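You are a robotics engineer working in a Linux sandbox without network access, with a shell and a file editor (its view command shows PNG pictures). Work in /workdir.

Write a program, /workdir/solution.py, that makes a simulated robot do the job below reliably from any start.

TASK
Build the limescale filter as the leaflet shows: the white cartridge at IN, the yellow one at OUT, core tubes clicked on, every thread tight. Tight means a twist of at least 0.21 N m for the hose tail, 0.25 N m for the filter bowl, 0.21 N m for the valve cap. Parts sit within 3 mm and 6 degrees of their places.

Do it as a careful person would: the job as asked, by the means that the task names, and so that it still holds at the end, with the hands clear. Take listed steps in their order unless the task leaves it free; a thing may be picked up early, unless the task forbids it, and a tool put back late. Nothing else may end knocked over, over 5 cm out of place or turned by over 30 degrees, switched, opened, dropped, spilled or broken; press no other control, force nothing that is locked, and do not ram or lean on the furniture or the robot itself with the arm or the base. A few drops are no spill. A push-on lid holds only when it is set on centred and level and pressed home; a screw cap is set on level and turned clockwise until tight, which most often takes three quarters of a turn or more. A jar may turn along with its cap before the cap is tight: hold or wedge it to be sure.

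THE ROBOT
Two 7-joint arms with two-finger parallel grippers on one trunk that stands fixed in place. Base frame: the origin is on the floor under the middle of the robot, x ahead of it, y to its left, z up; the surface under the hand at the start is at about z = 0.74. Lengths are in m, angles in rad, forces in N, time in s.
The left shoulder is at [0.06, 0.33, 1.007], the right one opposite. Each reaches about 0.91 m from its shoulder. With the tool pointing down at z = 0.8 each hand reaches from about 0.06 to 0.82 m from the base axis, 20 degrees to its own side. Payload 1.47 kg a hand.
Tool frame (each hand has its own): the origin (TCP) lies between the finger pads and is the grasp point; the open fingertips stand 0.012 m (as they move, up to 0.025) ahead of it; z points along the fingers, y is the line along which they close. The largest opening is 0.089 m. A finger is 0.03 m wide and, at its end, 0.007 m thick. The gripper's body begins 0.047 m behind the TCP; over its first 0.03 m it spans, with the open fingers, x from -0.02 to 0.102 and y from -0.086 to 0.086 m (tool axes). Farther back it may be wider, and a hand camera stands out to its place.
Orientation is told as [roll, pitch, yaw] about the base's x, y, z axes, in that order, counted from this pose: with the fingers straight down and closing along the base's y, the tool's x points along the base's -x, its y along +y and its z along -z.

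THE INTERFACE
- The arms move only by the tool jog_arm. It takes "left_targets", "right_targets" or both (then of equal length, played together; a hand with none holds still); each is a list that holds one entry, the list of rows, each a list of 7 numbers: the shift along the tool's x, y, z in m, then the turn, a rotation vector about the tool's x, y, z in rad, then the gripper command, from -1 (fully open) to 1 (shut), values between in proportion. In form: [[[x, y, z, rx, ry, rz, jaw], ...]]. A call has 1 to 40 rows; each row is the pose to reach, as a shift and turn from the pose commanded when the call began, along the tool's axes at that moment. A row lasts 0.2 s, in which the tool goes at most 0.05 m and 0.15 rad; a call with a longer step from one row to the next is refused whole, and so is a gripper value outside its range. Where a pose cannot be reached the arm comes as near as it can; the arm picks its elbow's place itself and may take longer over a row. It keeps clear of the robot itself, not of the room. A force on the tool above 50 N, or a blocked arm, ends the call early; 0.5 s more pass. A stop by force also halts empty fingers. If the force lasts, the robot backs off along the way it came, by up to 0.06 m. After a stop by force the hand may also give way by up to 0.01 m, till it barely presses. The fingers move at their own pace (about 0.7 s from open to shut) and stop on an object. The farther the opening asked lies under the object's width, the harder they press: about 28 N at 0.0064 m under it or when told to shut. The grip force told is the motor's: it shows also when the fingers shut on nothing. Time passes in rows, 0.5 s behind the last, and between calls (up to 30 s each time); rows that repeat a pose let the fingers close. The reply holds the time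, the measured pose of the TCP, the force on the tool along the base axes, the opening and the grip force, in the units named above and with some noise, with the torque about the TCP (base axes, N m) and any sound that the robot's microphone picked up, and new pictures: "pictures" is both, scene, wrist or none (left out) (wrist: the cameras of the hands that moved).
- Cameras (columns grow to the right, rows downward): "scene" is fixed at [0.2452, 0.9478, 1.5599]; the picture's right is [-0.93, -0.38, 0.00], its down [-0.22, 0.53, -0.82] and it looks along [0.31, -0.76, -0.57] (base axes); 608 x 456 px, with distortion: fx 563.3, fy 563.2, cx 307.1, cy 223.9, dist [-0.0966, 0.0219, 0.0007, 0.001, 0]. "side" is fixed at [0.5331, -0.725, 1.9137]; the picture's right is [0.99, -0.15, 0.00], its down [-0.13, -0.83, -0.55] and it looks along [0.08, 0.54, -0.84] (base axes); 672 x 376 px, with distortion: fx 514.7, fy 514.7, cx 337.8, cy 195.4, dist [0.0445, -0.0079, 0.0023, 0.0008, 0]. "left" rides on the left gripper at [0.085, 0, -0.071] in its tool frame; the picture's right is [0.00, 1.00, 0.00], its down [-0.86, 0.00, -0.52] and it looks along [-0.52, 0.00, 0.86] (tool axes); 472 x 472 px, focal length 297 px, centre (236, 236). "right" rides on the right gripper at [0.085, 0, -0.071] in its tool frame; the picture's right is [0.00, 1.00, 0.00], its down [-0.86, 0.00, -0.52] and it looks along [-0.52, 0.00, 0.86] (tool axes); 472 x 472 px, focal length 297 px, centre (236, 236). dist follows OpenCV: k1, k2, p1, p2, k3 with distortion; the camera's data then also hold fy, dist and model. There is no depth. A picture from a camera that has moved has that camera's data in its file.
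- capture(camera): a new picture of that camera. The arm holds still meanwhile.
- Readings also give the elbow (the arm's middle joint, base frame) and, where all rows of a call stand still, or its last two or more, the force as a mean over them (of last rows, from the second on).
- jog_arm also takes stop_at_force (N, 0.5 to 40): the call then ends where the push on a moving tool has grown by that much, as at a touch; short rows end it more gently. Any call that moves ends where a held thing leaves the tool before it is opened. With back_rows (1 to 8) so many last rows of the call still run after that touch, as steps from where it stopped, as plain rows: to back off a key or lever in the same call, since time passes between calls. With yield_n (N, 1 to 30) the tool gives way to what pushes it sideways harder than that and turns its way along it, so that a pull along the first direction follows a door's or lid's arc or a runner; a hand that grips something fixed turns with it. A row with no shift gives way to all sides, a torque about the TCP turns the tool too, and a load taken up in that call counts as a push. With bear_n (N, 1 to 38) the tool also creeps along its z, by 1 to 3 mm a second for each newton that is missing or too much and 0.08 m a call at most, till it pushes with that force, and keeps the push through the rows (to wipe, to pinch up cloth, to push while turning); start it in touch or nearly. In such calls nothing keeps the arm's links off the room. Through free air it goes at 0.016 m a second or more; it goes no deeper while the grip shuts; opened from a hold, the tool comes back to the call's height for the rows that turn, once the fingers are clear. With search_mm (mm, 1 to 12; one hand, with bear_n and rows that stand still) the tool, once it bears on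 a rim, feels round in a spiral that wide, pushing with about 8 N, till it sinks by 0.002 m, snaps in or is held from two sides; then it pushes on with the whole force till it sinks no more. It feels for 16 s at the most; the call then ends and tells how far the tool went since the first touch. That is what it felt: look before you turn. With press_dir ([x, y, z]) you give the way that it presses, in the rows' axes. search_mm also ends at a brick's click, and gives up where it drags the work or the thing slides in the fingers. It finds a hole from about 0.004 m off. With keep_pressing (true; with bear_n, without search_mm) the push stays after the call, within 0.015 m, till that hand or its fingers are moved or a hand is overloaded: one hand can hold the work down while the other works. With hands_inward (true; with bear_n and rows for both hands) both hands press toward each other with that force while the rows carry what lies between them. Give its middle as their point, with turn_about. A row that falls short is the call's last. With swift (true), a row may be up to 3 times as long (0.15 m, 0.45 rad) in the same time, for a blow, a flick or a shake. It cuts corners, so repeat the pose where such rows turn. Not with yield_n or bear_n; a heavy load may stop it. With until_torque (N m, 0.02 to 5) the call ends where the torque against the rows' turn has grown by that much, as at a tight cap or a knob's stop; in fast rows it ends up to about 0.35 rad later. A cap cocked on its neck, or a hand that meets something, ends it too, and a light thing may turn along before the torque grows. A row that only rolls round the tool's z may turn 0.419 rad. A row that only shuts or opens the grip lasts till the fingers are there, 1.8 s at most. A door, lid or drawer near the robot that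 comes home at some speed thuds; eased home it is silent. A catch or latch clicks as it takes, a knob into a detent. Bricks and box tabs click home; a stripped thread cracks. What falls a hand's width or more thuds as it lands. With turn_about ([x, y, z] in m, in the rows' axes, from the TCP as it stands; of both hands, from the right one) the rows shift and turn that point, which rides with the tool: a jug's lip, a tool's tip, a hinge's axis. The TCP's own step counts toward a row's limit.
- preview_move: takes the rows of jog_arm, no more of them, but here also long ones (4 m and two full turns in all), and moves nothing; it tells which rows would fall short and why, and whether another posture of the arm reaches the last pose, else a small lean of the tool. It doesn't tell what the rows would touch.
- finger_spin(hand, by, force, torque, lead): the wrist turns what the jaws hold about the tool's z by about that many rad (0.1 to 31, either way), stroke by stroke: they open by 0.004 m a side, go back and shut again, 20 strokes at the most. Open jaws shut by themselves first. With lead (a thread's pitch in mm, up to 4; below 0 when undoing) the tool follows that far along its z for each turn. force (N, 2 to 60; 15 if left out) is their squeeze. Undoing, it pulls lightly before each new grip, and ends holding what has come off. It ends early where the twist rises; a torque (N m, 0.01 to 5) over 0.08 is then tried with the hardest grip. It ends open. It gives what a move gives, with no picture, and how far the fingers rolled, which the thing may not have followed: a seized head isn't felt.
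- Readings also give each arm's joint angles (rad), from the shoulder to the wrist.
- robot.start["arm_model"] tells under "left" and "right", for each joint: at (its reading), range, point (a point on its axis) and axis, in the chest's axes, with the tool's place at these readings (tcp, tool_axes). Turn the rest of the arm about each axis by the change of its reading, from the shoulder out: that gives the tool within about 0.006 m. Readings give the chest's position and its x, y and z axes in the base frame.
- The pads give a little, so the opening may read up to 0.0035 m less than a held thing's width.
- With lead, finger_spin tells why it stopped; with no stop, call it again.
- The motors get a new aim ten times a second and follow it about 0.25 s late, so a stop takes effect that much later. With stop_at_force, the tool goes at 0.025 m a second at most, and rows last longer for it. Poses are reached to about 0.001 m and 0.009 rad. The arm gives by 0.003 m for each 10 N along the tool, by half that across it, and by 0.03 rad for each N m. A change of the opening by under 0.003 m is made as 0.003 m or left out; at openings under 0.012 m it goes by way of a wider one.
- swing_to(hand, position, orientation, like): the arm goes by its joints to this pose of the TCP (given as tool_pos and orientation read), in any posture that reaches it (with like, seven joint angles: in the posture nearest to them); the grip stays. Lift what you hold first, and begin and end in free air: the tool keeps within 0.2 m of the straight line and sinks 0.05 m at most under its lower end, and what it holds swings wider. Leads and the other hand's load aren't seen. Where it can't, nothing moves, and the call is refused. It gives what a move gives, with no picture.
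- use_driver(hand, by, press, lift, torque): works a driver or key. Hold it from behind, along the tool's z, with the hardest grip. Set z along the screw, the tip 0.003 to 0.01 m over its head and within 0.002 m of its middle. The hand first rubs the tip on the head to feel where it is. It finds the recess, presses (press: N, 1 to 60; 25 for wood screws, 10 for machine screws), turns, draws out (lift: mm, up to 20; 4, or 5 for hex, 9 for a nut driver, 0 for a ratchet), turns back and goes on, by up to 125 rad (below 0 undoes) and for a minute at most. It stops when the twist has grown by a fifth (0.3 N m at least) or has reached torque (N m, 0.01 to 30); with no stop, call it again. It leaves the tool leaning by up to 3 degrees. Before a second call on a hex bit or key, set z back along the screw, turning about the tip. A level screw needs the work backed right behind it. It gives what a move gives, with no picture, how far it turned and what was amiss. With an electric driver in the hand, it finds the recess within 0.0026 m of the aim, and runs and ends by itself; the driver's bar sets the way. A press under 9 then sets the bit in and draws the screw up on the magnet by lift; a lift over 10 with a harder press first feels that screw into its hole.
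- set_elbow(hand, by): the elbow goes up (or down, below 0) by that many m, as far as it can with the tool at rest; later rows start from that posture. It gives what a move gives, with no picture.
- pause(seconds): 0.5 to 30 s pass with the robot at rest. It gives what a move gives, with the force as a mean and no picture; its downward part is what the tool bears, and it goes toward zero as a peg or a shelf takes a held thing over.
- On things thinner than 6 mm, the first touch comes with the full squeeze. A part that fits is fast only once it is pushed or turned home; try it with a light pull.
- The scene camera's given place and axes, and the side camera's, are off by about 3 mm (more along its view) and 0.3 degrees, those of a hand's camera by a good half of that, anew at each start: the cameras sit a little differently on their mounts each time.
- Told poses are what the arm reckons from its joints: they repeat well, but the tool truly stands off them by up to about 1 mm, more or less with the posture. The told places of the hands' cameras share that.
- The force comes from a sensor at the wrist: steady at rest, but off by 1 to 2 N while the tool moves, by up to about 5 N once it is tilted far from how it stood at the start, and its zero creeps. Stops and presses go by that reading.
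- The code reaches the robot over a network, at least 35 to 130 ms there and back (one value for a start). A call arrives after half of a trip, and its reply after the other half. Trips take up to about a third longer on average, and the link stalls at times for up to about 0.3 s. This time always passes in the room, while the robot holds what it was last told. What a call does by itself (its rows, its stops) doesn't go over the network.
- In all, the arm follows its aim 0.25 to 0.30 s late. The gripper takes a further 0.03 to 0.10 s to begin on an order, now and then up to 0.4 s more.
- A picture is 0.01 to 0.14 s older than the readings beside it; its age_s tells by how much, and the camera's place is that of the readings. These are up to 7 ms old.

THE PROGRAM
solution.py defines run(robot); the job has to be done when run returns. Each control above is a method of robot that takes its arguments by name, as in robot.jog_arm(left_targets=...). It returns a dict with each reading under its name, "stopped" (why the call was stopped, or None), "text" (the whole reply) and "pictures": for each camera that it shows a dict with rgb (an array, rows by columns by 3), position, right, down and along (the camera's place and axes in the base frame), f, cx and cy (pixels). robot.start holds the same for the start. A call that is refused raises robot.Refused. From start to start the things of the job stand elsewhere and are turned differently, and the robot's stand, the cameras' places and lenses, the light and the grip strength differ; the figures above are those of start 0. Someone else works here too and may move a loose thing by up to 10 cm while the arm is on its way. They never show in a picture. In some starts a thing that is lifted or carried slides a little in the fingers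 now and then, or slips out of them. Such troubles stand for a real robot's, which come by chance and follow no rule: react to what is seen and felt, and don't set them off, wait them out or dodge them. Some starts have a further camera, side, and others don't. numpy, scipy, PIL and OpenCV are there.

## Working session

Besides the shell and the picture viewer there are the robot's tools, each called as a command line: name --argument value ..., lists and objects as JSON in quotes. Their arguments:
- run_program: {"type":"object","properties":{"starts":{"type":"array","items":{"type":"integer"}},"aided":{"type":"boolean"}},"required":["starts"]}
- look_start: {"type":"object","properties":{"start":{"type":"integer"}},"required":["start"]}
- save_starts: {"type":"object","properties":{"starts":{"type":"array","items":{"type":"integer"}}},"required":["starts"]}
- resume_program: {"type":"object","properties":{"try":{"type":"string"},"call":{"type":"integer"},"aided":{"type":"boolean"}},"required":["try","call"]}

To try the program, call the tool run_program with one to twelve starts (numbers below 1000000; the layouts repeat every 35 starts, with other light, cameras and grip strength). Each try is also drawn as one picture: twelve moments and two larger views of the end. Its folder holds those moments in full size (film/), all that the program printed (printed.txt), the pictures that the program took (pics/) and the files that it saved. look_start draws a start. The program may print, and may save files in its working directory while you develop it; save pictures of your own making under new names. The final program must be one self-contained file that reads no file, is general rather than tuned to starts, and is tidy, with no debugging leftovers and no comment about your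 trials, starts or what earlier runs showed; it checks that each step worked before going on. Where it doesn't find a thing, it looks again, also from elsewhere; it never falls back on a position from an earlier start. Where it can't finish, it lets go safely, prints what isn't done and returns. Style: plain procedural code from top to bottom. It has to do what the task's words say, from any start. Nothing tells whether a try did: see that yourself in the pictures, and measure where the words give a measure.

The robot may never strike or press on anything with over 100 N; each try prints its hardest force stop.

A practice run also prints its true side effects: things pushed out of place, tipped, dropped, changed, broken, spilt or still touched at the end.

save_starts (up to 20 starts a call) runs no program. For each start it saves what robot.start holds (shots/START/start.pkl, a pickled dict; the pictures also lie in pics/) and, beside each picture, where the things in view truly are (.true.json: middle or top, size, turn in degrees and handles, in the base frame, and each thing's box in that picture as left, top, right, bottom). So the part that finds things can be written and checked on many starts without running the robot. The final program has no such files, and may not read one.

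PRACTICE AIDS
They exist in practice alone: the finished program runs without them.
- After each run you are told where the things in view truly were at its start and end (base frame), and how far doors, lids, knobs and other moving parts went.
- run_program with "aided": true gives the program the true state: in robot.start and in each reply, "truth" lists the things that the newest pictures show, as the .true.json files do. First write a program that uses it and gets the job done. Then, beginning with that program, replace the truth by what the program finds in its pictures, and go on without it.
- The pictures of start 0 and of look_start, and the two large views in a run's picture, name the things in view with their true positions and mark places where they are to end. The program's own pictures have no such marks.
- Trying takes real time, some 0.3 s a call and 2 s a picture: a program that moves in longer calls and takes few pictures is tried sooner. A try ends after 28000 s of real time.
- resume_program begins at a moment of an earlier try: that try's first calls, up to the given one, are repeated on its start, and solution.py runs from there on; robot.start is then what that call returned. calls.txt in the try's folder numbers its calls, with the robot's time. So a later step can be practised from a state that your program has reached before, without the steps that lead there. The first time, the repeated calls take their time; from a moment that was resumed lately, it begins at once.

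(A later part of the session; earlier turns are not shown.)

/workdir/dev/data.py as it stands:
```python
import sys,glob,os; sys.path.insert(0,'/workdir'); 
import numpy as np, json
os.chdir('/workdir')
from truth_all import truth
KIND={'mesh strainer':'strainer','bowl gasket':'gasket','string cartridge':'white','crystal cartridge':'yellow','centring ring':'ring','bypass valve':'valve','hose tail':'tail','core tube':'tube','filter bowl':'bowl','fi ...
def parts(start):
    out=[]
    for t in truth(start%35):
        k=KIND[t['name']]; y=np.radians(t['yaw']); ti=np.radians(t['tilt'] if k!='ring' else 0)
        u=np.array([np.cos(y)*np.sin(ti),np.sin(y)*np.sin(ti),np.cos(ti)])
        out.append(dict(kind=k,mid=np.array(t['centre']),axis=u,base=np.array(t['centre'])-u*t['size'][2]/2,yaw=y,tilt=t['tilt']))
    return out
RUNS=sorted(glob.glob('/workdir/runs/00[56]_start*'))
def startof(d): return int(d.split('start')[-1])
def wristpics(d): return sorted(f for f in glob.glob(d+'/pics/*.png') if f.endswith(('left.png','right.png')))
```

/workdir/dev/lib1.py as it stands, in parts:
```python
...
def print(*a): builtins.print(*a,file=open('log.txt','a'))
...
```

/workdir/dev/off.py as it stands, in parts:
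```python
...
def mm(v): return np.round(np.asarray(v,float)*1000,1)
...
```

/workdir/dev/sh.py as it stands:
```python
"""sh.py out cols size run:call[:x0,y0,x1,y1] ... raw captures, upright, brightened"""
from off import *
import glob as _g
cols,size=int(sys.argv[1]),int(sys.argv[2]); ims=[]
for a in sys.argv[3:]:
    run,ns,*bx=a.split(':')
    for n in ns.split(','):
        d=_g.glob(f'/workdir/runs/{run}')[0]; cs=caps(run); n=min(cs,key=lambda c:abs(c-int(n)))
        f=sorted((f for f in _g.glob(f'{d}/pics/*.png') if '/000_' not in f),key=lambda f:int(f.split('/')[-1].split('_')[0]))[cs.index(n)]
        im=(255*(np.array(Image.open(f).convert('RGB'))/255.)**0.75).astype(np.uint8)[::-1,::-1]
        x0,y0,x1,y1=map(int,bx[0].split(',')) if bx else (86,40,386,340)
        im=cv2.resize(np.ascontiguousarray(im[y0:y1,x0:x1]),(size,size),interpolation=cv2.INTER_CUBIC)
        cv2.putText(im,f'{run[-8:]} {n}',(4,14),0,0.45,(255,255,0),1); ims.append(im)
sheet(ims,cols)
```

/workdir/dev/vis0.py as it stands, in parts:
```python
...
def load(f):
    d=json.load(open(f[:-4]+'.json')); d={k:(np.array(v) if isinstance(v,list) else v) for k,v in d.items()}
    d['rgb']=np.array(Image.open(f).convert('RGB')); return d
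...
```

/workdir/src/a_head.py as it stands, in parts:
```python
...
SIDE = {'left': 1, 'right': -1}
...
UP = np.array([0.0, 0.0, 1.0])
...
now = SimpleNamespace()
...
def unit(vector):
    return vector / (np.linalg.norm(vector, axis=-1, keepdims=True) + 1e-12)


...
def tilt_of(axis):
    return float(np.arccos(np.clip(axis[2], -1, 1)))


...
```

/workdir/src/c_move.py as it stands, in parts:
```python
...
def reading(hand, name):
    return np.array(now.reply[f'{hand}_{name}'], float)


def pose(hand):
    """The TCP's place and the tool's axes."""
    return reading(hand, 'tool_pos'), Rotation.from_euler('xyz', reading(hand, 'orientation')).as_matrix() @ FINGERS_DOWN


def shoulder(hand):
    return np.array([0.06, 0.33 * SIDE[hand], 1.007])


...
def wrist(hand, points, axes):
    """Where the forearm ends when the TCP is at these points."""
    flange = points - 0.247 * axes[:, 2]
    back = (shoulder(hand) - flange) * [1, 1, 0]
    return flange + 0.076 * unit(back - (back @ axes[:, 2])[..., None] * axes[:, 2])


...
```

```bash
cd /workdir; for r in 018_start144 019_start73 021_start59 021_start73 021_start81 023_start59 023_start73; do echo "## $r grips: $(grep -c 'closed' runs/$r/log.txt)"; grep -n -B4 -A5 -E 'left the tool|thud' runs/$r/log.txt | cut -c1-210; done; for d in runs/01[89]_* runs/02*; do echo -n "$(basename $d):$(grep -c closed $d/log.txt) "; done
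```

```text
## 018_start144 grips: 14
72-[175 263s] grip str(428.0,53.5,751.4 m0.92) right merit 3.00 [428.   53.5 778.9] [-1.32 -0.   -0.  ] [ 0.   0.  27.5] [-0. -0. -1.]
73-[177 267s]    again str(428.0,53.5,751.4 m0.92) -> str(428.7,54.3,751.4) 1.21
74-[180 272s]    closed 0.0161 [0.4 0.1 0.1]
75-[181 272s]    held [-0.1  0.7 27.4] [0.2 0.7 0. ] [-0.002 -0.    -1.   ] 0.29
76:[184 274s]    NOTE stopped in row 9 (right hand): the held thing left the tool; the commanded pose is now the measured one
77-[184 276s] TROUBLE the part slipped out of the fingers
78-[191 287s] found str(568.6,-54.0,755.0 t96 y-18 m0.99) missing []
79-[191 287s] ===== fit strainer OUT port
80-[193 292s] grip str(568.6,-54.0,755.0 t96 y-18 m0.99) left merit 0.04 [584.8 -59.2 773.9] [ 2.83 -0.01 -0.02] [-17.5   0.   18.5] [0.99 0.   0.13]
81-[195 297s]    again str(568.6,-54.0,755.0 t96 y-18 m0.99) -> str(566.4,-55.0,754.9 t89 y-17) 0.9
## 019_start73 grips: 14
75-[169 263s r612]    again tai(408.8,216.1,764.5) -> tai(408.7,226.5,764.5) 1.07
76-[170 263s r612] grip tai(408.7,226.5,764.5) left merit 2.69 [408.7 226.5 771.6] [-2.87 -0.    0.  ] [0.  0.  7.1] [-0. -0. -1.]
77-[172 268s r620]    again tai(408.7,226.5,764.5) -> tai(409.9,227.8,764.5) 1.17
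78-[175 275s r630]    closed 0.0321 [-0.  -0.1  0.2]
79:[178 276s r641]    NOTE stopped in row 8 (left hand): the held thing left the tool; the commanded pose is now the measured one
80-[178 278s r641] TROUBLE the part slipped out of the fingers
81-[185 288s r662] found tai(547.6,44.8,761.4 t110 y83 m1.06) missing []
82-[185 288s r662] ===== fit tail IN port
83-[186 288s r664] grip tai(547.6,44.8,761.4 t110 y83 m1.06) left merit 2.75 [548.5  52.9 775.3] [ 1.45 -0.87  0.11] [-5.5  0.  15.1] [-0.87  0.   -0.5 ]
84-[188 294s r673]    again tai(547.6,44.8,761.4 t110 y83 m1.06) -> tai(547.5,44.0,761.4 t110 y83) 1.09
## 021_start59 grips: 4
52-[97 155s r368]    floor rise -0.0
53-[98 156s r371]    closed 0.0104 [-0.4 -0.6 -0.5]
54-[99 156s r372]    held [ -1.3 -22.9  24. ] [-1.8 -0.3 -0. ] [ 0. -0. -1.] 0.32
55-[100 157s r375] MISS [ 1.1 -0.4  0. ]
56:[102 157s r377]    NOTE stopped in row 1 (left hand): the held thing left the tool; the commanded pose is now the measured one
57-[102 158s r377] TROUBLE the part slipped out of the fingers
58-[109 168s r397] found gas(654.3,378.3,749.1 m0.82) missing []
59-[109 168s r397] ===== fit gasket OUT neck
60-[110 168s r398] grip gas(654.3,378.3,749.1 m0.82) left merit 2.58 [656.4 355.7 773.2] [-3.05  0.    0.  ] [  0.  -22.6  24.1] [-0. -0. -1.]
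61-[113 175s r411]    again gas(654.3,378.3,749.1 m0.82) -> gas(648.8,378.2,749.1) 0.8
## 021_start73 grips: 2
17-[31 62s r129] grip gas(641.4,281.9,756.7 m0.95) left merit 3.00 [640.5 259.4 780.8] [ 3.1 -0.  -0. ] [  0.  -22.6  24.1] [-0. -0. -1.]
18-[33 67s r138]    again gas(641.4,281.9,756.7 m0.95) -> gas(640.7,281.7,756.6) 1.1
19-[36 72s r149]    floor [ 0.  -0.1 -0.5] 0.8
20-[37 73s r153]    floor rise -0.2
21:[38 73s r156]    NOTE heard: thud
22-[38 74s r156]    closed 0.0104 [ 0.5  0.  -0.5]
23-[39 74s r158]    held [  0.2 -22.6  23.9] [ 0.7 -0.   0. ] [-0.002 -0.    -1.   ] 0.57
24-[40 75s r161] MISS [-1.   0.6  0. ]
25-[43 78s r170]    slide [ 0.2 -0.9  1.1] [ 0.031  0.001 -1.   ] [1.32 1.12 0.77 0.24 0.09]
26-[43 78s r170]    head 0.68 [1.4 1.  0. ] [ 0. -0.  0.] yaw 4.7099
## 021_start81 grips: 2
17-[31 63s r131] grip gas(639.6,383.0,756.9 m0.95) left merit 2.60 [639.5 405.6 781. ] [-3.14 -0.    0.  ] [ 0.  22.6 24.1] [-0. -0. -1.]
18-[33 67s r139]    again gas(639.6,383.0,756.9 m0.95) -> gas(638.7,381.8,756.8) 1.15
19-[36 72s r149]    floor [ 0.1 -0.1 -0.6] 0.7
20-[37 72s r152]    floor rise -0.2
21:[38 72s r159]    NOTE stopped in row 2 (left hand): the held thing left the tool; the commanded pose is now the measured one
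22-[38 74s r159] TROUBLE the part slipped out of the fingers
23-[39 76s r164] ===== fit gasket IN neck
24-[40 76s r164] grip gas(638.7,381.8,757.5 m0.95) left merit 2.59 [640.4 404.3 781.5] [3.07 0.   0.  ] [ 0.  22.6 24.1] [-0. -0. -1.]
25-[42 77s r167]    again gas(638.7,381.8,757.5 m0.95) -> gas(638.7,383.4,757.3) 1.21
26-[45 82s r179]    floor [ 0.2 -0.1 -0.7] -0.1
## 023_start59 grips: 8
56-[149 346s r874] grip tai(562.8,217.2,763.2 t91 y-177 m0.79) right merit 4.49 [556.4 216.9 774.8] [-3.09  0.05 -0.93] [-5.5  0.  12.1] [-0.61  0.   -0.79]
57-[151 348s r877]    again tai(562.8,217.2,763.2 t91 y-177 m0.79) -> tai(563.5,217.1,764.4 t91 y-177) 1.14
58-[154 354s r888]    closed 0.0312 [0.6 0.2 0.6]
59-[156 355s r895] put [429.1 248.5 770. ] [-0.39 -0.25 -0.6 ]
60:[157 355s r906]    NOTE stopped in row 19 (right hand): the held thing left the tool; the commanded pose is now the measured one
61-[157 361s r906] TROUBLE the part slipped out of the fingers
62-[169 379s r942] found tai(483.5,210.5,755.7 t93 y-131 m0.91) missing []
63-[169 379s r942] ===== fit tail OUT port
64-[170 379s r946] grip tai(483.5,210.5,755.7 t93 y-131 m0.91) left merit 4.70 [481.4 208.1 769.8] [ 0.85  0.43 -0.38] [ 5.   0.  13.6] [ 0.87  0.   -0.5 ]
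65-[173 388s r959]    again tai(483.5,210.5,755.7 t93 y-131 m0.91) -> tai(483.0,210.2,755.8 t92 y-129) 1.06
--
89-[234 551s r1417]    floor [-0.1  0.3 -0.1] 0.3 [-0.2 -0.4  1. ]
90-[235 552s r1422]    closed 0.0104 [-0.  -0.1  0.9]
91-[236 552s r1424]    held [ 1.1 20.7 23. ] [ 1.1 -1.9  0. ] [-0.     0.002 -1.   ] 0.68
92-[238 554s r1433] put [ 460.7 -186.9  765.1] [ 1.57  0.   -0.  ]
93:[239 554s r1440]    NOTE stopped in row 15 (right hand): the held thing left the tool; the commanded pose is now the measured one
94-[239 558s r1440] TROUBLE the part slipped out of the fingers
95-[245 571s r1462]    untwist right [ 2.11 -0.3  -2.46  1.61 -0.2   1.3  -2.01] [-0.49  0.24  0.04  1.62 -0.01  1.27 -2.14] 
96-[251 578s r1477] found gas(472.8,-192.4,742.0 m1.12) missing []
97-[251 578s r1477] ===== fit gasket IN neck
98-[253 582s r1486] grip gas(472.8,-192.4,742.0 m1.12) left merit 2.99 [ 471.  -169.9  766. ] [-3.06  0.   -0.  ] [ 0.  22.6 24.1] [-0. -0. -1.]
## 023_start73 grips: 14
22-[52 89s r190]    again gas(641.4,282.1,756.6 m0.94) -> gas(641.2,281.8,756.5) 1.08
23-[55 93s r196]    floor [ 0.  -0.2 -0.8] 0.6 [-0.3  0.5  0.7]
24-[56 95s r200]    closed 0.0104 [-0.2  0.2  0.6]
25-[57 95s r201]    held [  1.  -21.9  22.8] [0.8 0.7 0. ] [ 0.001  0.002 -1.   ] 0.64
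26:[60 96s r207]    NOTE stopped in row 4 (left hand): the held thing left the tool; the commanded pose is now the measured one
27-[60 97s r207] TROUBLE the part slipped out of the fingers
28-[70 107s r222] found gas(643.4,266.9,756.9 m1.07) missing []
29-[70 107s r222] ===== fit gasket IN neck
30-[71 107s r223] grip gas(643.4,266.9,756.9 m1.07) left merit 3.00 [643.  289.5 781. ] [-3.13 -0.   -0.  ] [ 0.  22.6 24.1] [-0. -0. -1.]
31-[74 115s r230]    again gas(643.4,266.9,756.9 m1.07) -> gas(643.4,267.0,756.8) 1.11
018_start142:7 018_start144:14 019_start56:12 019_start59:2 019_start73:14 019_start93:18 020_start56:2 020_start59:0 020_start73:0 020_start81:0 021_start56:2 021_start59:4 021_start73:2 021_start81:2 022_start56:2 022_start59:1 022_start81:2 022_start93:2 023_start56:5 023_start59:8 023_start73:14 023_start93:16 024_start102:7 024_start91:20 024_start94:26 024_start98:27 
```

```bash
cd /workdir; cut -c1-260 runs/024_start102/log.txt | sed -n 1,140p
```

```text
[0 0s r0] ===== survey
[1 1s r1]    elbow left [ 1.26 -0.25 -0.7   1.97 -0.16  1.36 -2.54] [ 1.26 -0.25 -0.7   1.97 -0.16  1.36 -2.54] left hand out of reach, approached as far as the arm can: row 1
[2 2s r3]    elbow right [ 1.7  -0.7  -1.2   2.   -0.65  1.46 -2.46] [ 1.11 -0.25 -0.88  2.04 -0.2   1.26 -2.83] right hand out of reach, approached as far as the arm can: row 1
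[6 6s r10]    elbow left [ 1.22 -0.26 -0.77  2.14 -0.19  1.2  -2.68] [ 0.6  -0.19 -0.2   2.14 -0.04  1.19 -2.81] left hand out of reach, approached as far as the arm can: row 1
[7 7s r12]    elbow right [ 1.27 -0.04 -0.68  1.98 -0.03  1.19 -2.82] [ 1.27 -0.04 -0.68  1.98 -0.03  1.19 -2.82] right hand out of reach, approached as far as the arm can: row 1
[11 11s r18]    elbow right [ 0.95 -0.43 -0.8   2.23 -0.31  1.23 -2.58] [ 0.04 -0.28 -0.    2.24  0.01  1.18 -2.85] right hand out of reach, approached as far as the arm can: row 1
[27 29s r54] mount left [0.6588 0.002  1.6031] 0.72 [-0.5  0.8  0.2 -1.7  1.1 -0.4] sag 1.0
[37 45s r83] mount right [6.5910e-01 5.0000e-04 1.6056e+00] 0.83 [ 0.2  1.1  2.5 -1.4  2.  -1.6] sag -0.7
[37 45s r130] found rin(475.5,281.1,749.3 t11 y178 m1.30) tub(555.2,197.6,784.3 m1.23) bow(503.3,-231.5,771.4 t90 y9 m1.18) rin(404.3,-397.9,746.0 m1.12) val(409.1,-117.3,752.0 m1.06) cap(422.8,-20.9,752.3 m1.03) gas(640.7,-318.3,757.0 m1.03) tai(546.5,50.7,76
[37 45s r130] ===== stand_bowls_up
[38 45s r159] grip bow(503.3,-231.5,771.4 t90 y9 m1.18) right merit 3.50 [ 530.9 -227.2  784.9] [-2.99 -0.12  0.78] [-10.    0.   29.3] [ 0.71  0.   -0.71]
[40 77s r164]    again bow(503.3,-231.5,771.4 t90 y9 m1.18) -> bow(494.6,-231.7,770.1 t90 y9) 0.72
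[41 77s r166] grip bow(494.6,-231.7,770.1 t90 y9 m1.18) right merit 3.09 [ 516.9 -224.8  786.8] [-3.04 -0.26  0.49] [-11.5   0.   26.3] [ 0.87  0.   -0.5 ]
[43 79s r169]    again bow(494.6,-231.7,770.1 t90 y9 m1.18) -> bow(498.9,-232.1,771.2 t91 y9) 0.87
[46 86s r181]    closed 0.052 [0.3 0.2 0.1]
[48 88s r187] put [ 526.6 -460.2  802.6] [ 1.18 -0.98  0.41]
[50 96s r203]    touched True [ 1.   0.4 -3.7]
[53 98s r208]    again bow(521.0,-475.5,779.5) -> bow(523.0,-474.3,779.5) 0.94
[53 98s r208] ===== fit valve valve port
[53 98s r208]    reach 5.3 [0. 0. 0.]
[58 112s r228]    head 0.72 [0.8 1.5 0. ] [-0.  -0.1  0. ] yaw 1.6035
[62 118s r239] pulled left valve port [ 2.66 -0.04 -0.07] [-6.  3.  0.] [-3.3  2.7  0. ] None [ 4.9 -3.9  0.2]
[65 120s r245]    head 0.71 [ 0.2 -0.2  0. ] [-0.  -0.1  0. ] yaw 1.6124
[65 120s r245]    reach 9.1 [-2.4  3.6  0. ]
[66 120s r246] grip val(409.1,-117.3,752.0 m1.06) left merit 3.00 [ 409.1 -117.3  778.9] [ 1.57  0.   -0.  ] [ 0.   0.  26.9] [-0. -0. -1.]
[68 124s r251]    again val(409.1,-117.3,752.0 m1.06) -> val(408.8,-116.6,752.0) 1.09
[71 130s r257]    closed 0.0116 [-0.4 -1.1 -0.8]
[75 134s r266]    slide [-0.   0.3  0.5] [ 0.014 -0.002 -1.   ] [0.84 0.74 0.69 0.69 0.7 ]
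[75 134s r266]    head 0.71 [-0.1  0.4  0. ] [-0.  -0.1  0. ] yaw 1.6146
[78 136s r270]    nudge [-0.7  2.7 -8.2] [ 0.4 -0.6  0. ] [-0.3 -0.6  0.2] [-0.1 -0.3  0. ]
[79 138s r272]    lower gate 0.792 [-0.1 -0.3 -3.5] [ -0.8   0.3 -11.5] True [-0.2 -0.2  0.4] [-0.06  0.03 -0.01]
[80 138s r297]    NOTE the left tool went since the first touch: [-0.0037, -0.0008, 0.0001] | stopped in row 2 (left hand): it sank and bears again, or is held from two sides; the commanded pose is now the measured one
[80 147s r297]    search the left tool went since the first touch: [-0.0037, -0.0008, 0.0001] | [2.7 1.6 0.3] [-3.9 -0.2  2.3]
[85 152s r308]    head 0.67 [-0.9  0.5  0. ] [-0.  -0.1  0. ] yaw 1.6152
[85 152s r309]    seated valve [ 0.2 -0.1 -1.4] 0.63 [0.58 0.99]
[85 152s r309] ===== fit strainer IN port
[87 157s r313] grip str(424.3,62.8,751.4 m0.88) right merit 3.00 [424.3  62.8 778.9] [ 2.46 -0.   -0.  ] [ 0.   0.  27.5] [-0. -0. -1.]
[90 163s r320]    again str(424.3,62.8,751.4 m0.88) -> str(424.3,61.0,751.4) 1.08
[93 169s r327]    closed 0.016 [ 0.2 -0.5  0.6]
[97 172s r332]    slide [-0.1 -0.7  0.2] [ 0.023  0.003 -1.   ] [0.7  0.35 0.4  0.25 0.08]
[97 172s r332]    head 0.65 [-0.3 -1.5  0. ] [ 0. -0.  0.] yaw 1.6186
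[100 175s r336]    lower gate 0.792 [-0.1  0.1 -3.3] [  0.    0.2 -10.2] True [-0.2 -0.2  0.1] [ 0.03 -0.03  0.  ]
[101 175s r353]    NOTE the right tool went since the first touch: [-0.0047, -0.0005, 0.0002] | stopped in row 2 (right hand): it sank and bears again, or is held from two sides; the commanded pose is now the measured one
[101 182s r353]    search the right tool went since the first touch: [-0.0047, -0.0005, 0.0002]  [3.4 0.8 0.2] [ 0.7 -0.1  0.1]
[106 187s r364]    head 0.65 [-1.   0.7  0. ] [ 0.3 -0.7  0. ] yaw 1.6085
[106 187s r364]    seated strainer [-0.2 -0.  -0.9] 0.73 [0.45 0.99]
[106 187s r364] ===== fit strainer OUT port
[109 194s r372] grip str(478.0,106.4,754.8 m0.77) left merit 3.00 [478.  106.4 782.3] [3.02 0.   0.  ] [ 0.   0.  27.5] [-0. -0. -1.]
[111 199s r377]    again str(478.0,106.4,754.8 m0.77) -> str(479.9,106.6,754.3) 0.89
[114 204s r385]    closed 0.0156 [-0.2  0.2 -0.1]
[118 207s r393]    slide [-0.  -1.2  0.6] [ 0.045 -0.002 -0.999] [0.57 0.32 0.17 0.03 0.07]
[118 207s r393]    head 0.7 [0.9 2.3 0. ] [ 0.  -0.2  0. ] yaw 1.6049
[122 211s r402]    nudge [ 1.2  3.2 -7.6] [-0.4 -0.3 -0.4] [-0.4  0.  -0.8] [-0.6  0.  -0.4] [-0.5  0.  -0.4]
[123 212s r406]    lower gate 0.792 [-0.5  0.  -3.9] [  0.    0.1 -14.8] True [-0.3  0.2  0.9] [-0.01 -0.01 -0.02]
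[124 212s r439]    NOTE the left tool went since the first touch: [-0.0017, -0.0002, -0.012] | stopped in row 2 (left hand): it sank and bears again, or is held from two sides; the commanded pose is now the measured one
[124 220s r439]    search the left tool went since the first touch: [-0.0017, -0.0002, -0.012] | [ 0.1  1.1 -2.2] [0.9 0.1 1.4]
[129 225s r456]    head 0.74 [0.2 1.4 0. ] [ 0.1 -0.2  0. ] yaw 1.6041
[129 225s r456]    seated strainer [-0.2 -0.2 -1.6] 0.62 [0.4  0.99]
[129 225s r456] ===== fit cap valve port
[130 225s r457] grip cap(422.8,-20.9,752.3 m1.03) left merit 3.00 [422.8 -20.9 771.6] [ 1.36 -0.    0.  ] [ 0.   0.  19.3] [-0. -0. -1.]
[132 230s r464]    again cap(422.8,-20.9,752.3 m1.03) -> cap(418.4,-26.1,752.3) 0.01
[132 230s r464] TROUBLE the cap is not where it was
[143 247s r494] found cap(428.9,55.8,752.5 m1.28) missing []
[143 247s r494] ===== fit cap valve port
[144 247s r495] grip cap(428.9,55.8,752.5 m1.28) right merit 3.00 [428.9  55.8 771.8] [-1.55  0.    0.  ] [ 0.   0.  19.3] [-0. -0. -1.]
[146 251s r501]    again cap(428.9,55.8,752.5 m1.28) -> cap(429.0,56.7,752.5) 1.31
[150 257s r510]    closed 0.0276 [ 0.7  0.2 -0. ]
[154 262s r522]    slide [-0.1  0.5  0.6] [-0.009  0.002 -1.   ] [1.32 1.28 0.96 0.77 0.73]
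[154 262s r522]    head 0.68 [-0.6 -2.2  0. ] [0.2 0.  0. ] yaw 1.6077
[158 266s r532]    nudge [-0.6 -2.7 -9.6] [ 0.2  0.3 -0. ] [-0.5  0.3 -0. ] [-0.7  0.1 -0.2] [ 0.4 -0.5  1.1]
[159 268s r538]    lower gate 0.805 [ 0.4 -0.5 -2.4] [-0.3  0.2 -5.2] True [ 0.3 -0.4  0.7] [0.06 0.02 0.01]
[160 268s r555]    NOTE the right tool went since the first touch: [-0.0008, 0.0007, -0.0058] | stopped in row 2 (right hand): it sank and bears again, or is held from two sides; the commanded pose is now the measured one
[160 272s r555]    search the right tool went since the first touch: [-0.0008, 0.0007, -0.0058]  [ 0.7 -0.3  0.8] [ 0.2 -0.2  1.1]
[168 281s r578]    nudge [-0.7 -0.1 -0.5] [0.5 0.4 0.4] [0.5 0.3 0.4] [-0.7 -0.4 -0.3] [ 0.1  0.1 -0.1]
[169 351s r767]    spin fingers rolled: 18.309 | strokes: 8 | stopped: the twist at the wrist rose to the torque asked for z 812.5 0.0412 1.648
[188 368s r831]    tighten zero 0.000 0.20 0.17 0.15 0.13 0.10 0.12 0.10 0.06 0.23 0.24 0.27 0.27 0.36 [-3.7 -2.4  7.9] z 811.1
[189 370s r841]    eased [-1.  -0.2  1.5]
[192 373s r849]    head 0.71 [ 0.6 -0.2  0. ] [-0.1  0.   0. ] yaw 1.6091
[192 373s r849]    seated cap [ 0.3 -0.3 -0.7] 0.73 [0.65 1.  ]
[192 373s r849] ===== fit tail IN port
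[193 373s r851] grip tai(526.1,-159.1,762.5 t92 y-68 m1.03) right merit 4.37 [ 527.9 -163.6  777.3] [1.95 0.51 0.21] [ 3.5  0.  15.1] [ 0.87  0.   -0.5 ]
[195 377s r857]    again tai(526.1,-159.1,762.5 t92 y-68 m1.03) -> tai(521.6,-152.0,762.5 t88 y-69) 0.13
[195 377s r857] TROUBLE the tail is not where it was
[205 389s r878] found tai(525.6,-159.6,762.6 t89 y-68 m1.14) missing []
[205 389s r878] ===== fit tail IN port
[206 389s r883]    preview right hand would fall short: row 10, 11, 12, 13, 14 (row 10: joint 7 at its end (1 is at the shoulder); short by 0.003 m and 1.798 rad; another posture of the arm reaches the last pose)
[207 389s r886]    preview right hand would fall short: row 10, 11, 12, 13, 14 (row 10: joint 7 at its end (1 is at the shoulder); short by 0.003 m and 1.798 rad; another posture of the arm reaches the last pose)
[208 389s r889]    preview right hand would fall short: row 10, 11, 12, 13, 14 (row 10: joint 7 at its end (1 is at the shoulder); short by 0.003 m and 1.78 rad; another posture of the arm reaches the last pose)
[209 389s r889] grip tai(525.6,-159.6,762.6 t89 y-68 m1.14) right merit 3.59 [ 526.9 -162.8  776.2] [-1.18  0.71  0.29] [-7.   0.  12.1] [-0.71  0.   -0.71]
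[211 394s r895]    again tai(525.6,-159.6,762.6 t89 y-68 m1.14) -> tai(526.1,-158.8,762.7 t89 y-68) 1.13
[214 400s r906] TROUBLE the tail was met too early
[224 411s r926] found tai(525.3,-159.6,762.7 t90 y-68 m1.13) missing []
[224 411s r926] ===== fit tail IN port
[225 411s r929] grip tai(525.3,-159.6,762.7 t90 y-68 m1.13) right merit 4.49 [ 526.1 -161.8  777. ] [1.95 0.48 0.19] [ 5.   0.  13.6] [ 0.87  0.   -0.5 ]
[227 417s r935]    again tai(525.3,-159.6,762.7 t90 y-68 m1.13) -> tai(516.6,-136.3,762.7 t91 y112) 0.53
[228 417s r939]    preview right hand would fall short: row 10, 11 (row 10: joint 7 at its end (1 is at the shoulder); short by 0.0 m and 0.942 rad; another posture of the arm reaches the last pose)
[229 417s r939] grip tai(516.6,-136.3,762.7 t91 y112 m1.13) right merit 4.49 [ 514.2 -130.1  776.6] [-1.19 -0.63 -0.25] [ 3.5  0.  15.1] [ 0.79  0.   -0.61]
[232 425s r950]    again tai(516.6,-136.3,762.7 t91 y112 m1.13) -> tai(517.1,-137.0,762.7 t90 y111) 0.8
[237 432s r963]    closed 0.0312 [-0.5  0.2 -0.2]
[239 433s r969] put [397.8 158.2 771. ] [ 2.36 -0.64 -0.64]
[242 441s r985]    touched True [-0.1  0.2 21.8]
[245 443s r990]    again tai(408.2,148.3,764.5) -> tai(409.6,146.2,764.5) 0.8
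[246 443s r994]    preview right hand would fall short: row 11, 12 (row 11: joint 7 at its end (1 is at the shoulder); short by 0.008 m and 1.03 rad; another posture of the arm reaches the last pose)
[247 443s r997]    preview right hand would fall short: row 11, 12 (row 11: joint 7 at its end (1 is at the shoulder); short by 0.008 m and 1.03 rad; another posture of the arm reaches the last pose)
[250 451s r1005] grip tai(546.5,50.7,762.9 t90 y142 m1.03) left merit 4.39 [543.   53.4 773.5] [ 2.48 -0.64 -0.83] [-7.   0.   9.1] [-0.5   0.   -0.87]
[252 455s r1011]    again tai(546.5,50.7,762.9 t90 y142 m1.03) -> tai(547.0,51.6,762.8 t90 y143) 1.04
[255 461s r1020]    closed 0.032 [ 0.1 -0.4 -0.3]
[257 462s r1025] put [412.  218.3 770.8] [1.96 0.43 0.18]
[259 469s r1038]    touched True [-0.2 -0.7 -0.6]
[262 471s r1044]    again tai(408.5,225.7,764.5) -> tai(407.2,230.5,764.5) 0.89
[263 473s r1046] TROUBLE the left hand did not get where it was sent
[264 473s r1047] ===== fit tail IN port
[265 474s r1048] TROUBLE the left hand did not get where it was sent
[266 475s r1049] ===== fit tail IN port
[267 476s r1051] TROUBLE the left hand did not get where it was sent
[268 477s r1052] ===== fit tail IN port
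[269 478s r1053] TROUBLE the left hand did not get where it was sent
[273 481s r1059] END real 1059
```

```bash
cd /workdir/dev; python3 sh.py 3 420 024_start102:195,211,227,232,245,262:36,20,436,420; sed -n 255,275p ../runs/024_start102/calls.txt; python3 - <<'E'
import pickle,gzip,numpy as np
for n in (262,):
    s=pickle.load(open(f'/workdir/runs/024_start102/lk/{n:04d}.pkl','rb')); print(s['reply']['text'])
for n in (264,266,268):
    s=pickle.load(gzip.open(f'/workdir/runs/024_start102/st/{n:04d}.pkl')); print(s['reply']['text'])
E
```

```text
255 460.7 s jog_arm
256 461.7 s jog_arm
257 462.6 s preview_move
258 466.5 s jog_arm
259 469.0 s jog_arm
260 470.1 s jog_arm
261 471.3 s jog_arm
262 471.3 s capture
263 472.6 s jog_arm
264 473.4 s jog_arm
265 474.3 s jog_arm
266 475.0 s jog_arm
267 475.9 s jog_arm
268 476.7 s jog_arm
269 477.6 s jog_arm
270 478.4 s jog_arm
271 479.2 s jog_arm
272 480.0 s jog_arm
273 480.8 s jog_arm
clock: 471.3
left_tool_pos: [0.4121, 0.2171, 0.8274]
left_orientation: [-0.002, -0.457, 1.962]
left_contact_force: [0.0, 0.4, 0.2]
left_torque: [-0.07, 0.0, -0.01]
left_finger_gap: 0.0472
left_gripper_force: 0.0
left_joint angles: [-0.195, 0.962, 1.068, 1.792, 2.192, -1.491, -3.061]
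left_elbow: [0.319, 0.3342, 1.1539]
right_tool_pos: [0.5763, -0.5187, 1.0069]
right_orientation: [0.005, 0.002, -1.351]
right_contact_force: [0.1, -0.3, 0.2]
right_torque: [0.05, 0.01, 0.0]
right_finger_gap: 0.0476
right_gripper_force: 0.1
right_joint angles: [0.337, 0.339, -0.822, 1.611, 0.26, 1.3, -2.316]
right_elbow: [0.1959, -0.323, 1.2709]
left joints allow a turn about the tool's z of: [0.0, -6.283]
chest position: [0.0001, 0.0002, 1.007]
chest axes: [[1.0, 0.0, 0.0], [0.0, 1.0, 0.0], [0.0, 0.0, 1.0]]
clock: 473.4
left_tool_pos: [0.4203, 0.235, 0.8696]
left_orientation: [0.014, -0.431, 1.925]
left_contact_force: [-0.3, 0.5, 0.0]
left_torque: [-0.06, -0.04, -0.02]
left_finger_gap: 0.0472
left_gripper_force: 0.1
left_joint angles: [-0.37, 1.045, 1.318, 1.819, 2.096, -1.66, -3.063]
left_elbow: [0.3209, 0.3769, 1.143]
left hand out of reach, approached as far as the arm can: row 1 (row 1: joint 6, 7 at its end (1 is at the shoulder); short by 0.031 m and 0.0 rad)
right_tool_pos: [0.5763, -0.5188, 1.0069]
right_orientation: [0.005, 0.002, -1.351]
right_contact_force: [0.0, -0.1, 0.1]
right_torque: [0.02, 0.0, 0.0]
right_finger_gap: 0.0476
right_gripper_force: 0.2
right_joint angles: [0.337, 0.339, -0.822, 1.611, 0.26, 1.3, -2.316]
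right_elbow: [0.1961, -0.323, 1.272]
left joints allow a turn about the tool's z of: [0.0, -6.283]
chest position: [0.0001, 0.0002, 1.007]
chest axes: [[1.0, 0.0, 0.0], [0.0, 1.0, 0.0], [0.0, 0.0, 1.0]]
clock: 475.0
left_tool_pos: [0.4167, 0.2348, 0.8832]
left_orientation: [0.003, -0.424, 1.939]
left_contact_force: [0.0, 0.5, 0.1]
left_torque: [-0.08, 0.0, -0.01]
left_finger_gap: 0.0472
left_gripper_force: 0.1
left_joint angles: [-0.386, 1.016, 1.344, 1.833, 2.119, -1.665, -3.053]
left_elbow: [0.316, 0.3789, 1.151]
left hand out of reach, approached as far as the arm can: row 1 (row 1: joint 6, 7 at its end (1 is at the shoulder); short by 0.018 m and 0.0 rad)
right_tool_pos: [0.5763, -0.5188, 1.0069]
right_orientation: [0.005, 0.002, -1.351]
right_contact_force: [0.0, -0.2, 0.0]
right_torque: [0.03, 0.0, 0.0]
right_finger_gap: 0.0476
right_gripper_force: 0.0
right_joint angles: [0.337, 0.339, -0.822, 1.611, 0.26, 1.3, -2.316]
right_elbow: [0.1959, -0.323, 1.2711]
left joints allow a turn about the tool's z of: [0.0, -6.283]
chest position: [0.0001, 0.0002, 1.007]
chest axes: [[1.0, 0.0, 0.0], [0.0, 1.0, 0.0], [0.0, 0.0, 1.0]]
clock: 476.7
left_tool_pos: [0.4146, 0.2338, 0.8931]
left_orientation: [-0.007, -0.424, 1.942]
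left_contact_force: [-0.3, 0.8, -0.1]
left_torque: [-0.11, -0.03, -0.02]
left_finger_gap: 0.0472
left_gripper_force: 0.2
left_joint angles: [-0.386, 0.979, 1.342, 1.833, 2.145, -1.662, -3.061]
left_elbow: [0.311, 0.376, 1.1609]
left hand out of reach, approached as far as the arm can: row 1 (row 1: joint 6, 7 at its end (1 is at the shoulder); short by 0.007 m and 0.0 rad)
right_tool_pos: [0.5763, -0.5188, 1.0069]
right_orientation: [0.005, 0.002, -1.351]
right_contact_force: [0.0, -0.1, -0.1]
right_torque: [0.02, 0.01, 0.0]
right_finger_gap: 0.0476
right_gripper_force: 0.1
right_joint angles: [0.337, 0.339, -0.822, 1.611, 0.26, 1.3, -2.316]
right_elbow: [0.1959, -0.323, 1.2711]
left joints allow a turn about the tool's z of: [0.0, -6.283]
chest position: [0.0001, 0.0002, 1.007]
chest axes: [[1.0, 0.0, 0.0], [0.0, 1.0, 0.0], [0.0, 0.0, 1.0]]
```

View /workdir/pics/m.png

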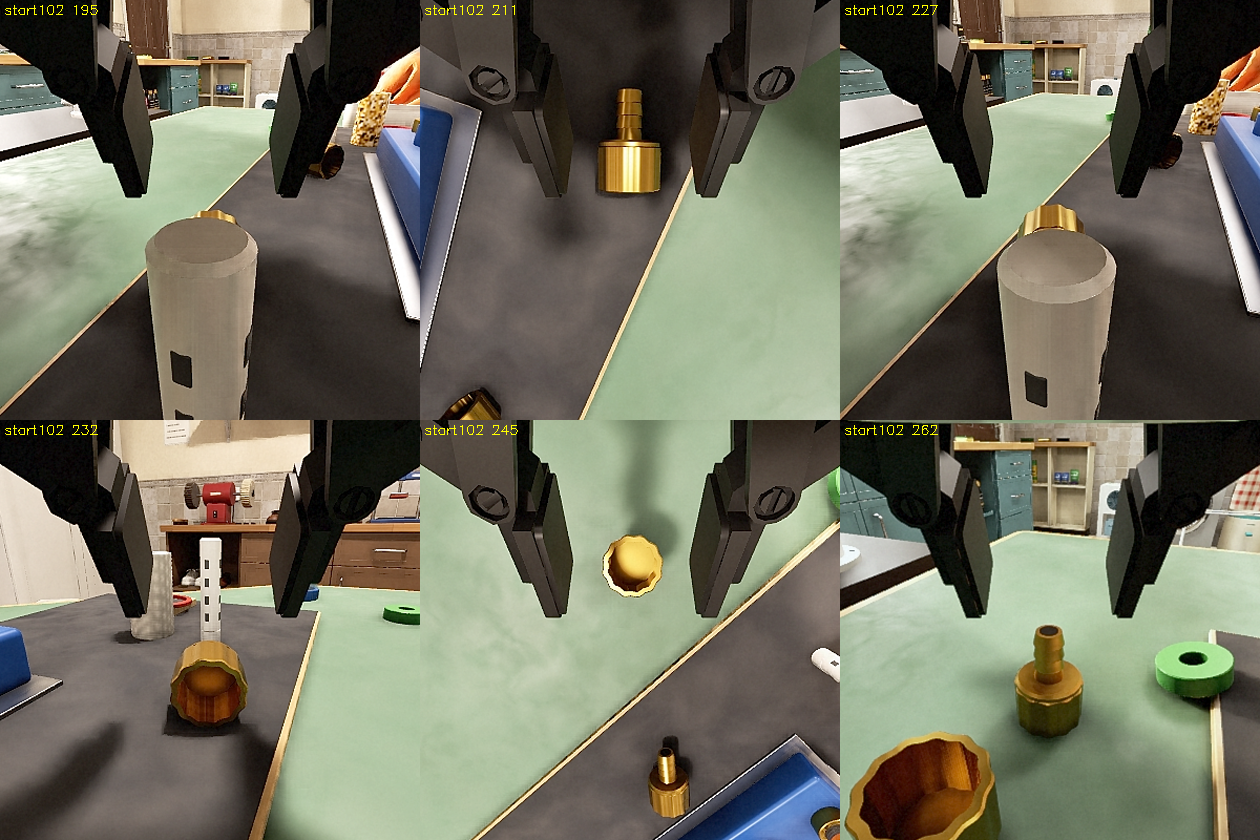

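```bash
cd /workdir/dev; grep found ../runs/024_start102/log.txt | head -1 | tr ' ' '\n' | tr '\n' ' ' | fold -w 220; echo; python3 - <<'E'
from off import *
for t in parts(32): print(t['kind'], mm(t['mid']), np.round(t['axis'],2))
E
python3 - <<'E'
import pickle,glob,numpy as np
for d in sorted(glob.glob('/workdir/runs/02[34]_*'))+sorted(glob.glob('/workdir/runs/01[89]_*')):
    out=[]
    for f in sorted(glob.glob(d+'/lk/*.pkl')):
        r=pickle.load(open(f,'rb'))['reply']
        for h in 'left','right':
            j=r[h+'_joint angles']
            if j[5]<0.5 or abs(j[4])>1.3: out.append((f[-8:-4],h[0],np.round(j[2:7],1).tolist()))
    print(d[-12:],out[:8])
E
```

```text
[37 45s r130] found rin(475.5,281.1,749.3 t11 y178 m1.30) tub(555.2,197.6,784.3 m1.23) bow(503.3,-231.5,771.4 t90 y9 m1.18) rin(404.3,-397.9,746.0 m1.12) val(409.1,-117.3,752.0 m1.06) cap(422.8,-20.9,752.3 m1.03) gas(640
.7,-318.3,757.0 m1.03) tai(546.5,50.7,762.9 t90 y142 m1.03) yel(599.8,210.4,778.3 m1.03) tai(526.1,-159.1,762.5 t92 y-68 m1.03) str(424.3,62.8,751.4 m0.88) gas(639.6,282.9,756.3 m0.85) bow(714.6,217.2,786.2 m0.85) str(47
8.0,106.4,754.8 m0.77) whi(610.4,-243.3,779.0 m1.14) tub(785.8,-98.1,747.0 t87 y-92 m0.69) missing [] 
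gasket [ 640. -318.  757.] [ 0. -0.  1.]
gasket [640. 282. 757.] [ 0. -0.  1.]
valve [ 409. -116.  752.] [-0.  0.  1.]
ring [ 403. -397.  746.] [-0. -0.  1.]
ring [476. 280. 751.] [-0. -0.  1.]
tube [ 555. -233.  784.] [ 0. -0.  1.]
tube [555. 197. 784.] [ 0. -0.  1.]
yellow [600. 210. 779.] [-0. -0.  1.]
bowl [ 503. -231.  772.] [ 0.16 -0.99  0.  ]
bowl [715. 217. 786.] [ 0. -0.  1.]
head [663.   1. 772.] [-0.  0.  1.]
tail [ 526. -159.  763.] [0.93 0.36 0.  ]
tail [546.  51. 763.] [0.6 0.8 0. ]
strainer [424.  62. 751.] [-0.  0.  1.]
strainer [477. 106. 751.] [ 0. -0.  1.]
white [ 610. -243.  779.] [-0. -0.  1.]
/023_start56 [('0074', 'l', [-0.3, 2.2, -1.6, 0.8, 2.5])]
/023_start59 [('0147', 'r', [-0.9, 1.5, -0.6, 0.3, 1.8]), ('0151', 'r', [-0.8, 1.5, -0.6, 0.4, 1.7])]
/023_start73 []
/023_start93 [('0059', 'r', [-0.8, 1.2, 1.0, 0.5, -0.4])]
024_start102 [('0252', 'l', [-0.2, 2.3, 2.8, 0.6, -2.9]), ('0262', 'l', [1.1, 1.8, 2.2, -1.5, -3.1])]
/024_start91 [('0151', 'l', [-1.1, 2.0, -0.3, -0.6, 1.3])]
/024_start94 [('0036', 'r', [-0.1, 1.5, 1.0, 0.4, -1.3]), ('0130', 'r', [-1.1, 1.6, 0.5, 0.3, 0.9]), ('0402', 'l', [0.1, 2.6, -0.0, 0.4, 0.4])]
/024_start98 [('0038', 'r', [-0.1, 1.6, 0.6, 0.4, -0.9]), ('0119', 'l', [-1.2, 2.0, -0.5, -0.6, 1.5]), ('0180', 'r', [0.4, 2.2, -1.8, 0.8, 2.4]), ('0246', 'l', [0.4, 1.9, -2.4, 0.6, 2.4]), ('0252', 'r', [-0.4, 2.2, -0.4, 0.5, -1.8])]
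018_start142 []
018_start144 [('0344', 'l', [2.1, 2.1, 1.7, 1.2, -2.2]), ('0348', 'l', [2.2, 2.0, 1.7, 1.2, -2.3])]
/019_start56 [('0189', 'l', [-0.2, 2.0, 0.5, -0.7, -0.1])]
/019_start59 [('0029', 'r', [0.4, 1.6, 0.4, 0.3, -0.9])]
/019_start73 []
/019_start93 [('0045', 'r', [-0.3, 1.3, 0.4, 0.3, -0.1]), ('0313', 'l', [-0.6, 1.8, 2.4, 0.4, -2.2])]
```

```bash
cd /workdir/dev; nproc; grep -h ' again ' ../runs/01[89]_*/log.txt ../runs/02*/log.txt | awk '{print $NF}' | sort -n | awk '{a[int($1*10)]++} END{for(i=-2;i<16;i++) if(a[i]) printf "%.1f:%d ", i/10, a[i]; print ""}'; grep ' again ' ../runs/01[89]_*/log.txt ../runs/02*/log.txt | awk '$NF<0.75' | cut -c9-170; cat > t20.py <<'E'
from off import *
import glob
rows=[]
for d in sorted(glob.glob('/workdir/runs/02[34]_*'))+sorted(glob.glob('/workdir/runs/01[89]_*')):
    for f in sorted(glob.glob(d+'/lk/*.pkl')):
        now.reply=pickle.load(open(f,'rb'))['reply']
        for h in SIDE:
            j=reading(h,'joint angles'); p,ax=pose(h)
            if tilt_of(-ax[:,2])<0.25: continue
            w=wrist(h,p,ax)-shoulder(h); dd=np.linalg.norm(w)
            e=np.arcsin(-w[2]/dd)+np.arccos(np.clip((0.351**2+dd**2-0.298**2)/(2*0.351*dd),-1,1))-0.22
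            u=unit(w*[1,1,0]); n=-np.sin(e)*u-np.cos(e)*UP
            rows.append((round(float(n@ax[:,2]),2),round(float(np.sin(j[5])*np.cos(j[4])),2),round(tilt_of(-ax[:,2]),2),j[2].round(1),j[4].round(1),j[5].round(1)))
rows.sort()
for r in rows[:45:1]+rows[45::8]: print(*r)
E
python3 t20.py | column -c 200
```

```text
2
0.0:1 0.1:1 0.2:1 0.3:1 0.4:3 0.5:4 0.6:4 0.7:20 0.8:29 0.9:37 1.0:69 1.1:80 1.2:49 1.3:9 
018_start144/log.txt:[47 88s]    again bow(425.8,198.1,765.9 t90 y-46) -> bow(420.9,199.3,767.4 t88 y-47) 0.64
018_start144/log.txt:[50 90s]    again bow(420.9,199.3,767.4 t88 y-47) -> bow(421.1,199.0,767.4 t86 y-47) 0.67
018_start144/log.txt:[88 151s]    again tai(437.4,-133.5,764.5) -> tai(435.8,-128.8,764.5) 0.49
019_start56/log.txt:[189 246s r643]    again tai(402.1,-245.8,764.5) -> tai(398.5,-242.6,764.5 t180 y-62) 0.4
019_start73/log.txt:[29 66s r155]    again bow(777.4,-242.6,768.7 t86 y-129 m0.93) -> bow(798.1,-222.4,774.6 t87 y-1) 0.24
019_start73/log.txt:[50 104s r235]    again bow(394.7,34.6,779.5) -> bow(396.2,29.6,779.6) 0.71
019_start73/log.txt:[231 360s r819]    again tai(412.9,-231.6,764.5) -> tai(422.4,-226.4,764.5) 0.5
019_start93/log.txt:[57 115s r264]    again bow(440.9,-44.2,779.5) -> bow(444.5,-50.7,779.5) 0.58
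019_start93/log.txt:[150 249s r571]    again cap(508.3,198.3,754.0 t96 y-11 m1.04) -> cap(509.5,197.9,754.0 t84 y168) 0.7
019_start93/log.txt:[168 275s r621]    again cap(391.9,102.4,754.1 t91 y-134) -> cap(391.8,101.2,753.9 t93 y45) 0.74
019_start93/log.txt:[389 628s r1442]    again gas(691.1,-167.5,756.8 m0.90) -> gas(691.3,-167.4,756.7) 0.72
023_start73/log.txt:[240 354s r703]    again rin(408.2,180.1,746.0) -> rin(402.1,182.4,746.0) 0.57
023_start93/log.txt:[371 626s r1361]    again bow(443.7,-43.1,779.5) -> bow(442.2,-41.0,779.5) 0.73
024_start102/log.txt:[40 77s r164]    again bow(503.3,-231.5,771.4 t90 y9 m1.18) -> bow(494.6,-231.7,770.1 t90 y9) 0.72
024_start102/log.txt:[132 230s r464]    again cap(422.8,-20.9,752.3 m1.03) -> cap(418.4,-26.1,752.3) 0.01
024_start102/log.txt:[195 377s r857]    again tai(526.1,-159.1,762.5 t92 y-68 m1.03) -> tai(521.6,-152.0,762.5 t88 y-69) 0.13
024_start102/log.txt:[227 417s r935]    again tai(525.3,-159.6,762.7 t90 y-68 m1.13) -> tai(516.6,-136.3,762.7 t91 y112) 0.53
024_start91/log.txt:[417 878s r2115]    again rin(497.5,352.5,750.6 m1.04) -> rin(491.8,355.8,750.9 t6 y-176) 0.43
024_start98/log.txt:[119 189s r340]    again val(406.5,-266.8,752.0) -> val(405.9,-264.3,752.0) 0.71
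024_start98/log.txt:[190 296s r585]    again cap(407.8,-268.0,752.5) -> cap(403.3,-261.4,752.5) 0.34
024_start98/log.txt:[246 458s r984]    again tai(407.0,-269.4,764.5) -> tai(406.2,-268.3,764.5) 0.69
024_start98/log.txt:[512 1006s r2199]    again rin(408.1,-267.6,746.0) -> rin(406.0,-267.4,745.9) 0.72
024_start98/log.txt:[534 1031s r2246]    again bow(472.4,531.6,779.5) -> bow(474.1,529.4,779.5) 0.66
024_start98/log.txt:[579 1186s r2693]    again bow(410.0,-105.5,779.3) -> bow(411.3,-108.3,779.3) 0.71bash: column: command not found
Exception ignored on flushing sys.stdout:
BrokenPipeError: [Errno 32] Broken pipe
```

```bash
cd /workdir/dev; python3 t20.py | paste - - - - ; python3 sh.py 4 320 024_start91:417 024_start98:190,534,246 023_start73:240 019_start73:29,231 018_start144:47:36,20,436,420
```

```text
-0.51 -0.51 1.05 -0.2 2.8 0.6	-0.23 -0.56 1.04 -0.2 0.5 -0.7	-0.23 -0.54 1.05 -1.1 -0.3 -0.6	-0.21 -0.52 1.02 -1.2 -0.5 -0.6
-0.21 -0.39 1.04 0.4 -2.4 0.6	-0.13 -0.31 0.94 -0.6 2.4 0.4	0.08 -0.18 0.92 0.4 -1.8 0.8	0.12 -0.0 1.06 -0.3 -1.6 0.8
0.23 0.25 1.06 -0.9 -0.6 0.3	0.34 0.24 0.93 -1.1 0.5 0.3	0.37 -0.15 0.78 2.2 1.7 1.2	0.37 0.29 0.93 -0.8 -0.6 0.4
0.42 -0.08 0.79 2.1 1.7 1.2	0.44 0.59 1.0 -1.1 0.1 0.6	0.51 0.38 0.88 0.2 1.1 0.9	0.54 0.65 1.0 0.4 0.8 1.1
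0.56 0.22 0.68 -0.1 1.0 0.4	0.56 0.24 0.68 0.4 0.4 0.3	0.57 0.35 1.02 -0.9 1.2 1.3	0.6 0.23 0.82 -0.3 1.2 0.8
0.6 0.45 0.82 -2.0 -0.6 0.6	0.62 0.32 0.58 0.6 -1.1 0.7	0.62 0.38 0.88 -0.7 1.2 1.3	0.62 0.46 0.71 1.8 0.7 0.7
0.62 0.46 0.89 -0.1 1.0 1.2	0.62 0.55 1.04 -0.3 -0.9 1.2	0.62 0.71 1.02 -1.1 -0.3 0.8	0.62 0.81 1.05 0.9 0.4 1.1
0.63 0.99 1.05 0.8 0.1 1.5	0.64 0.86 1.03 1.0 0.2 1.1	0.64 0.92 1.05 -1.1 -0.1 1.2	0.65 0.23 0.66 -0.8 1.0 0.5
0.66 0.28 0.65 -0.3 0.4 0.3	0.67 0.68 0.79 -1.2 -0.1 0.8	0.68 0.77 0.9 -0.1 -0.7 1.5	0.69 0.34 0.55 -0.1 0.6 0.4
0.69 0.68 0.89 0.4 0.7 1.2	0.71 0.4 0.38 -0.4 -0.4 0.5	0.71 0.51 0.86 -0.5 1.0 1.4	0.71 0.55 0.67 0.5 0.3 0.6
0.71 0.58 1.02 -0.5 0.9 1.5	0.71 0.7 1.03 0.6 0.7 1.2	0.71 0.77 0.99 -0.9 -0.6 1.2	0.71 0.78 1.04 -1.4 0.6 1.2
0.71 0.83 0.82 -2.0 0.1 1.0	0.71 0.89 0.8 -0.9 -0.0 1.1	0.75 0.83 1.03 0.7 0.5 1.2	0.78 0.55 0.54 -0.2 -0.4 0.6
0.83 0.6 0.63 -0.7 0.9 1.2	0.85 0.67 0.51 0.0 0.6 1.0	0.89 0.65 0.32 -0.1 0.4 0.8	0.95 0.75 0.3 0.3 -0.6 1.2
0.98 0.56 0.26 -1.1 1.0 1.4			
```

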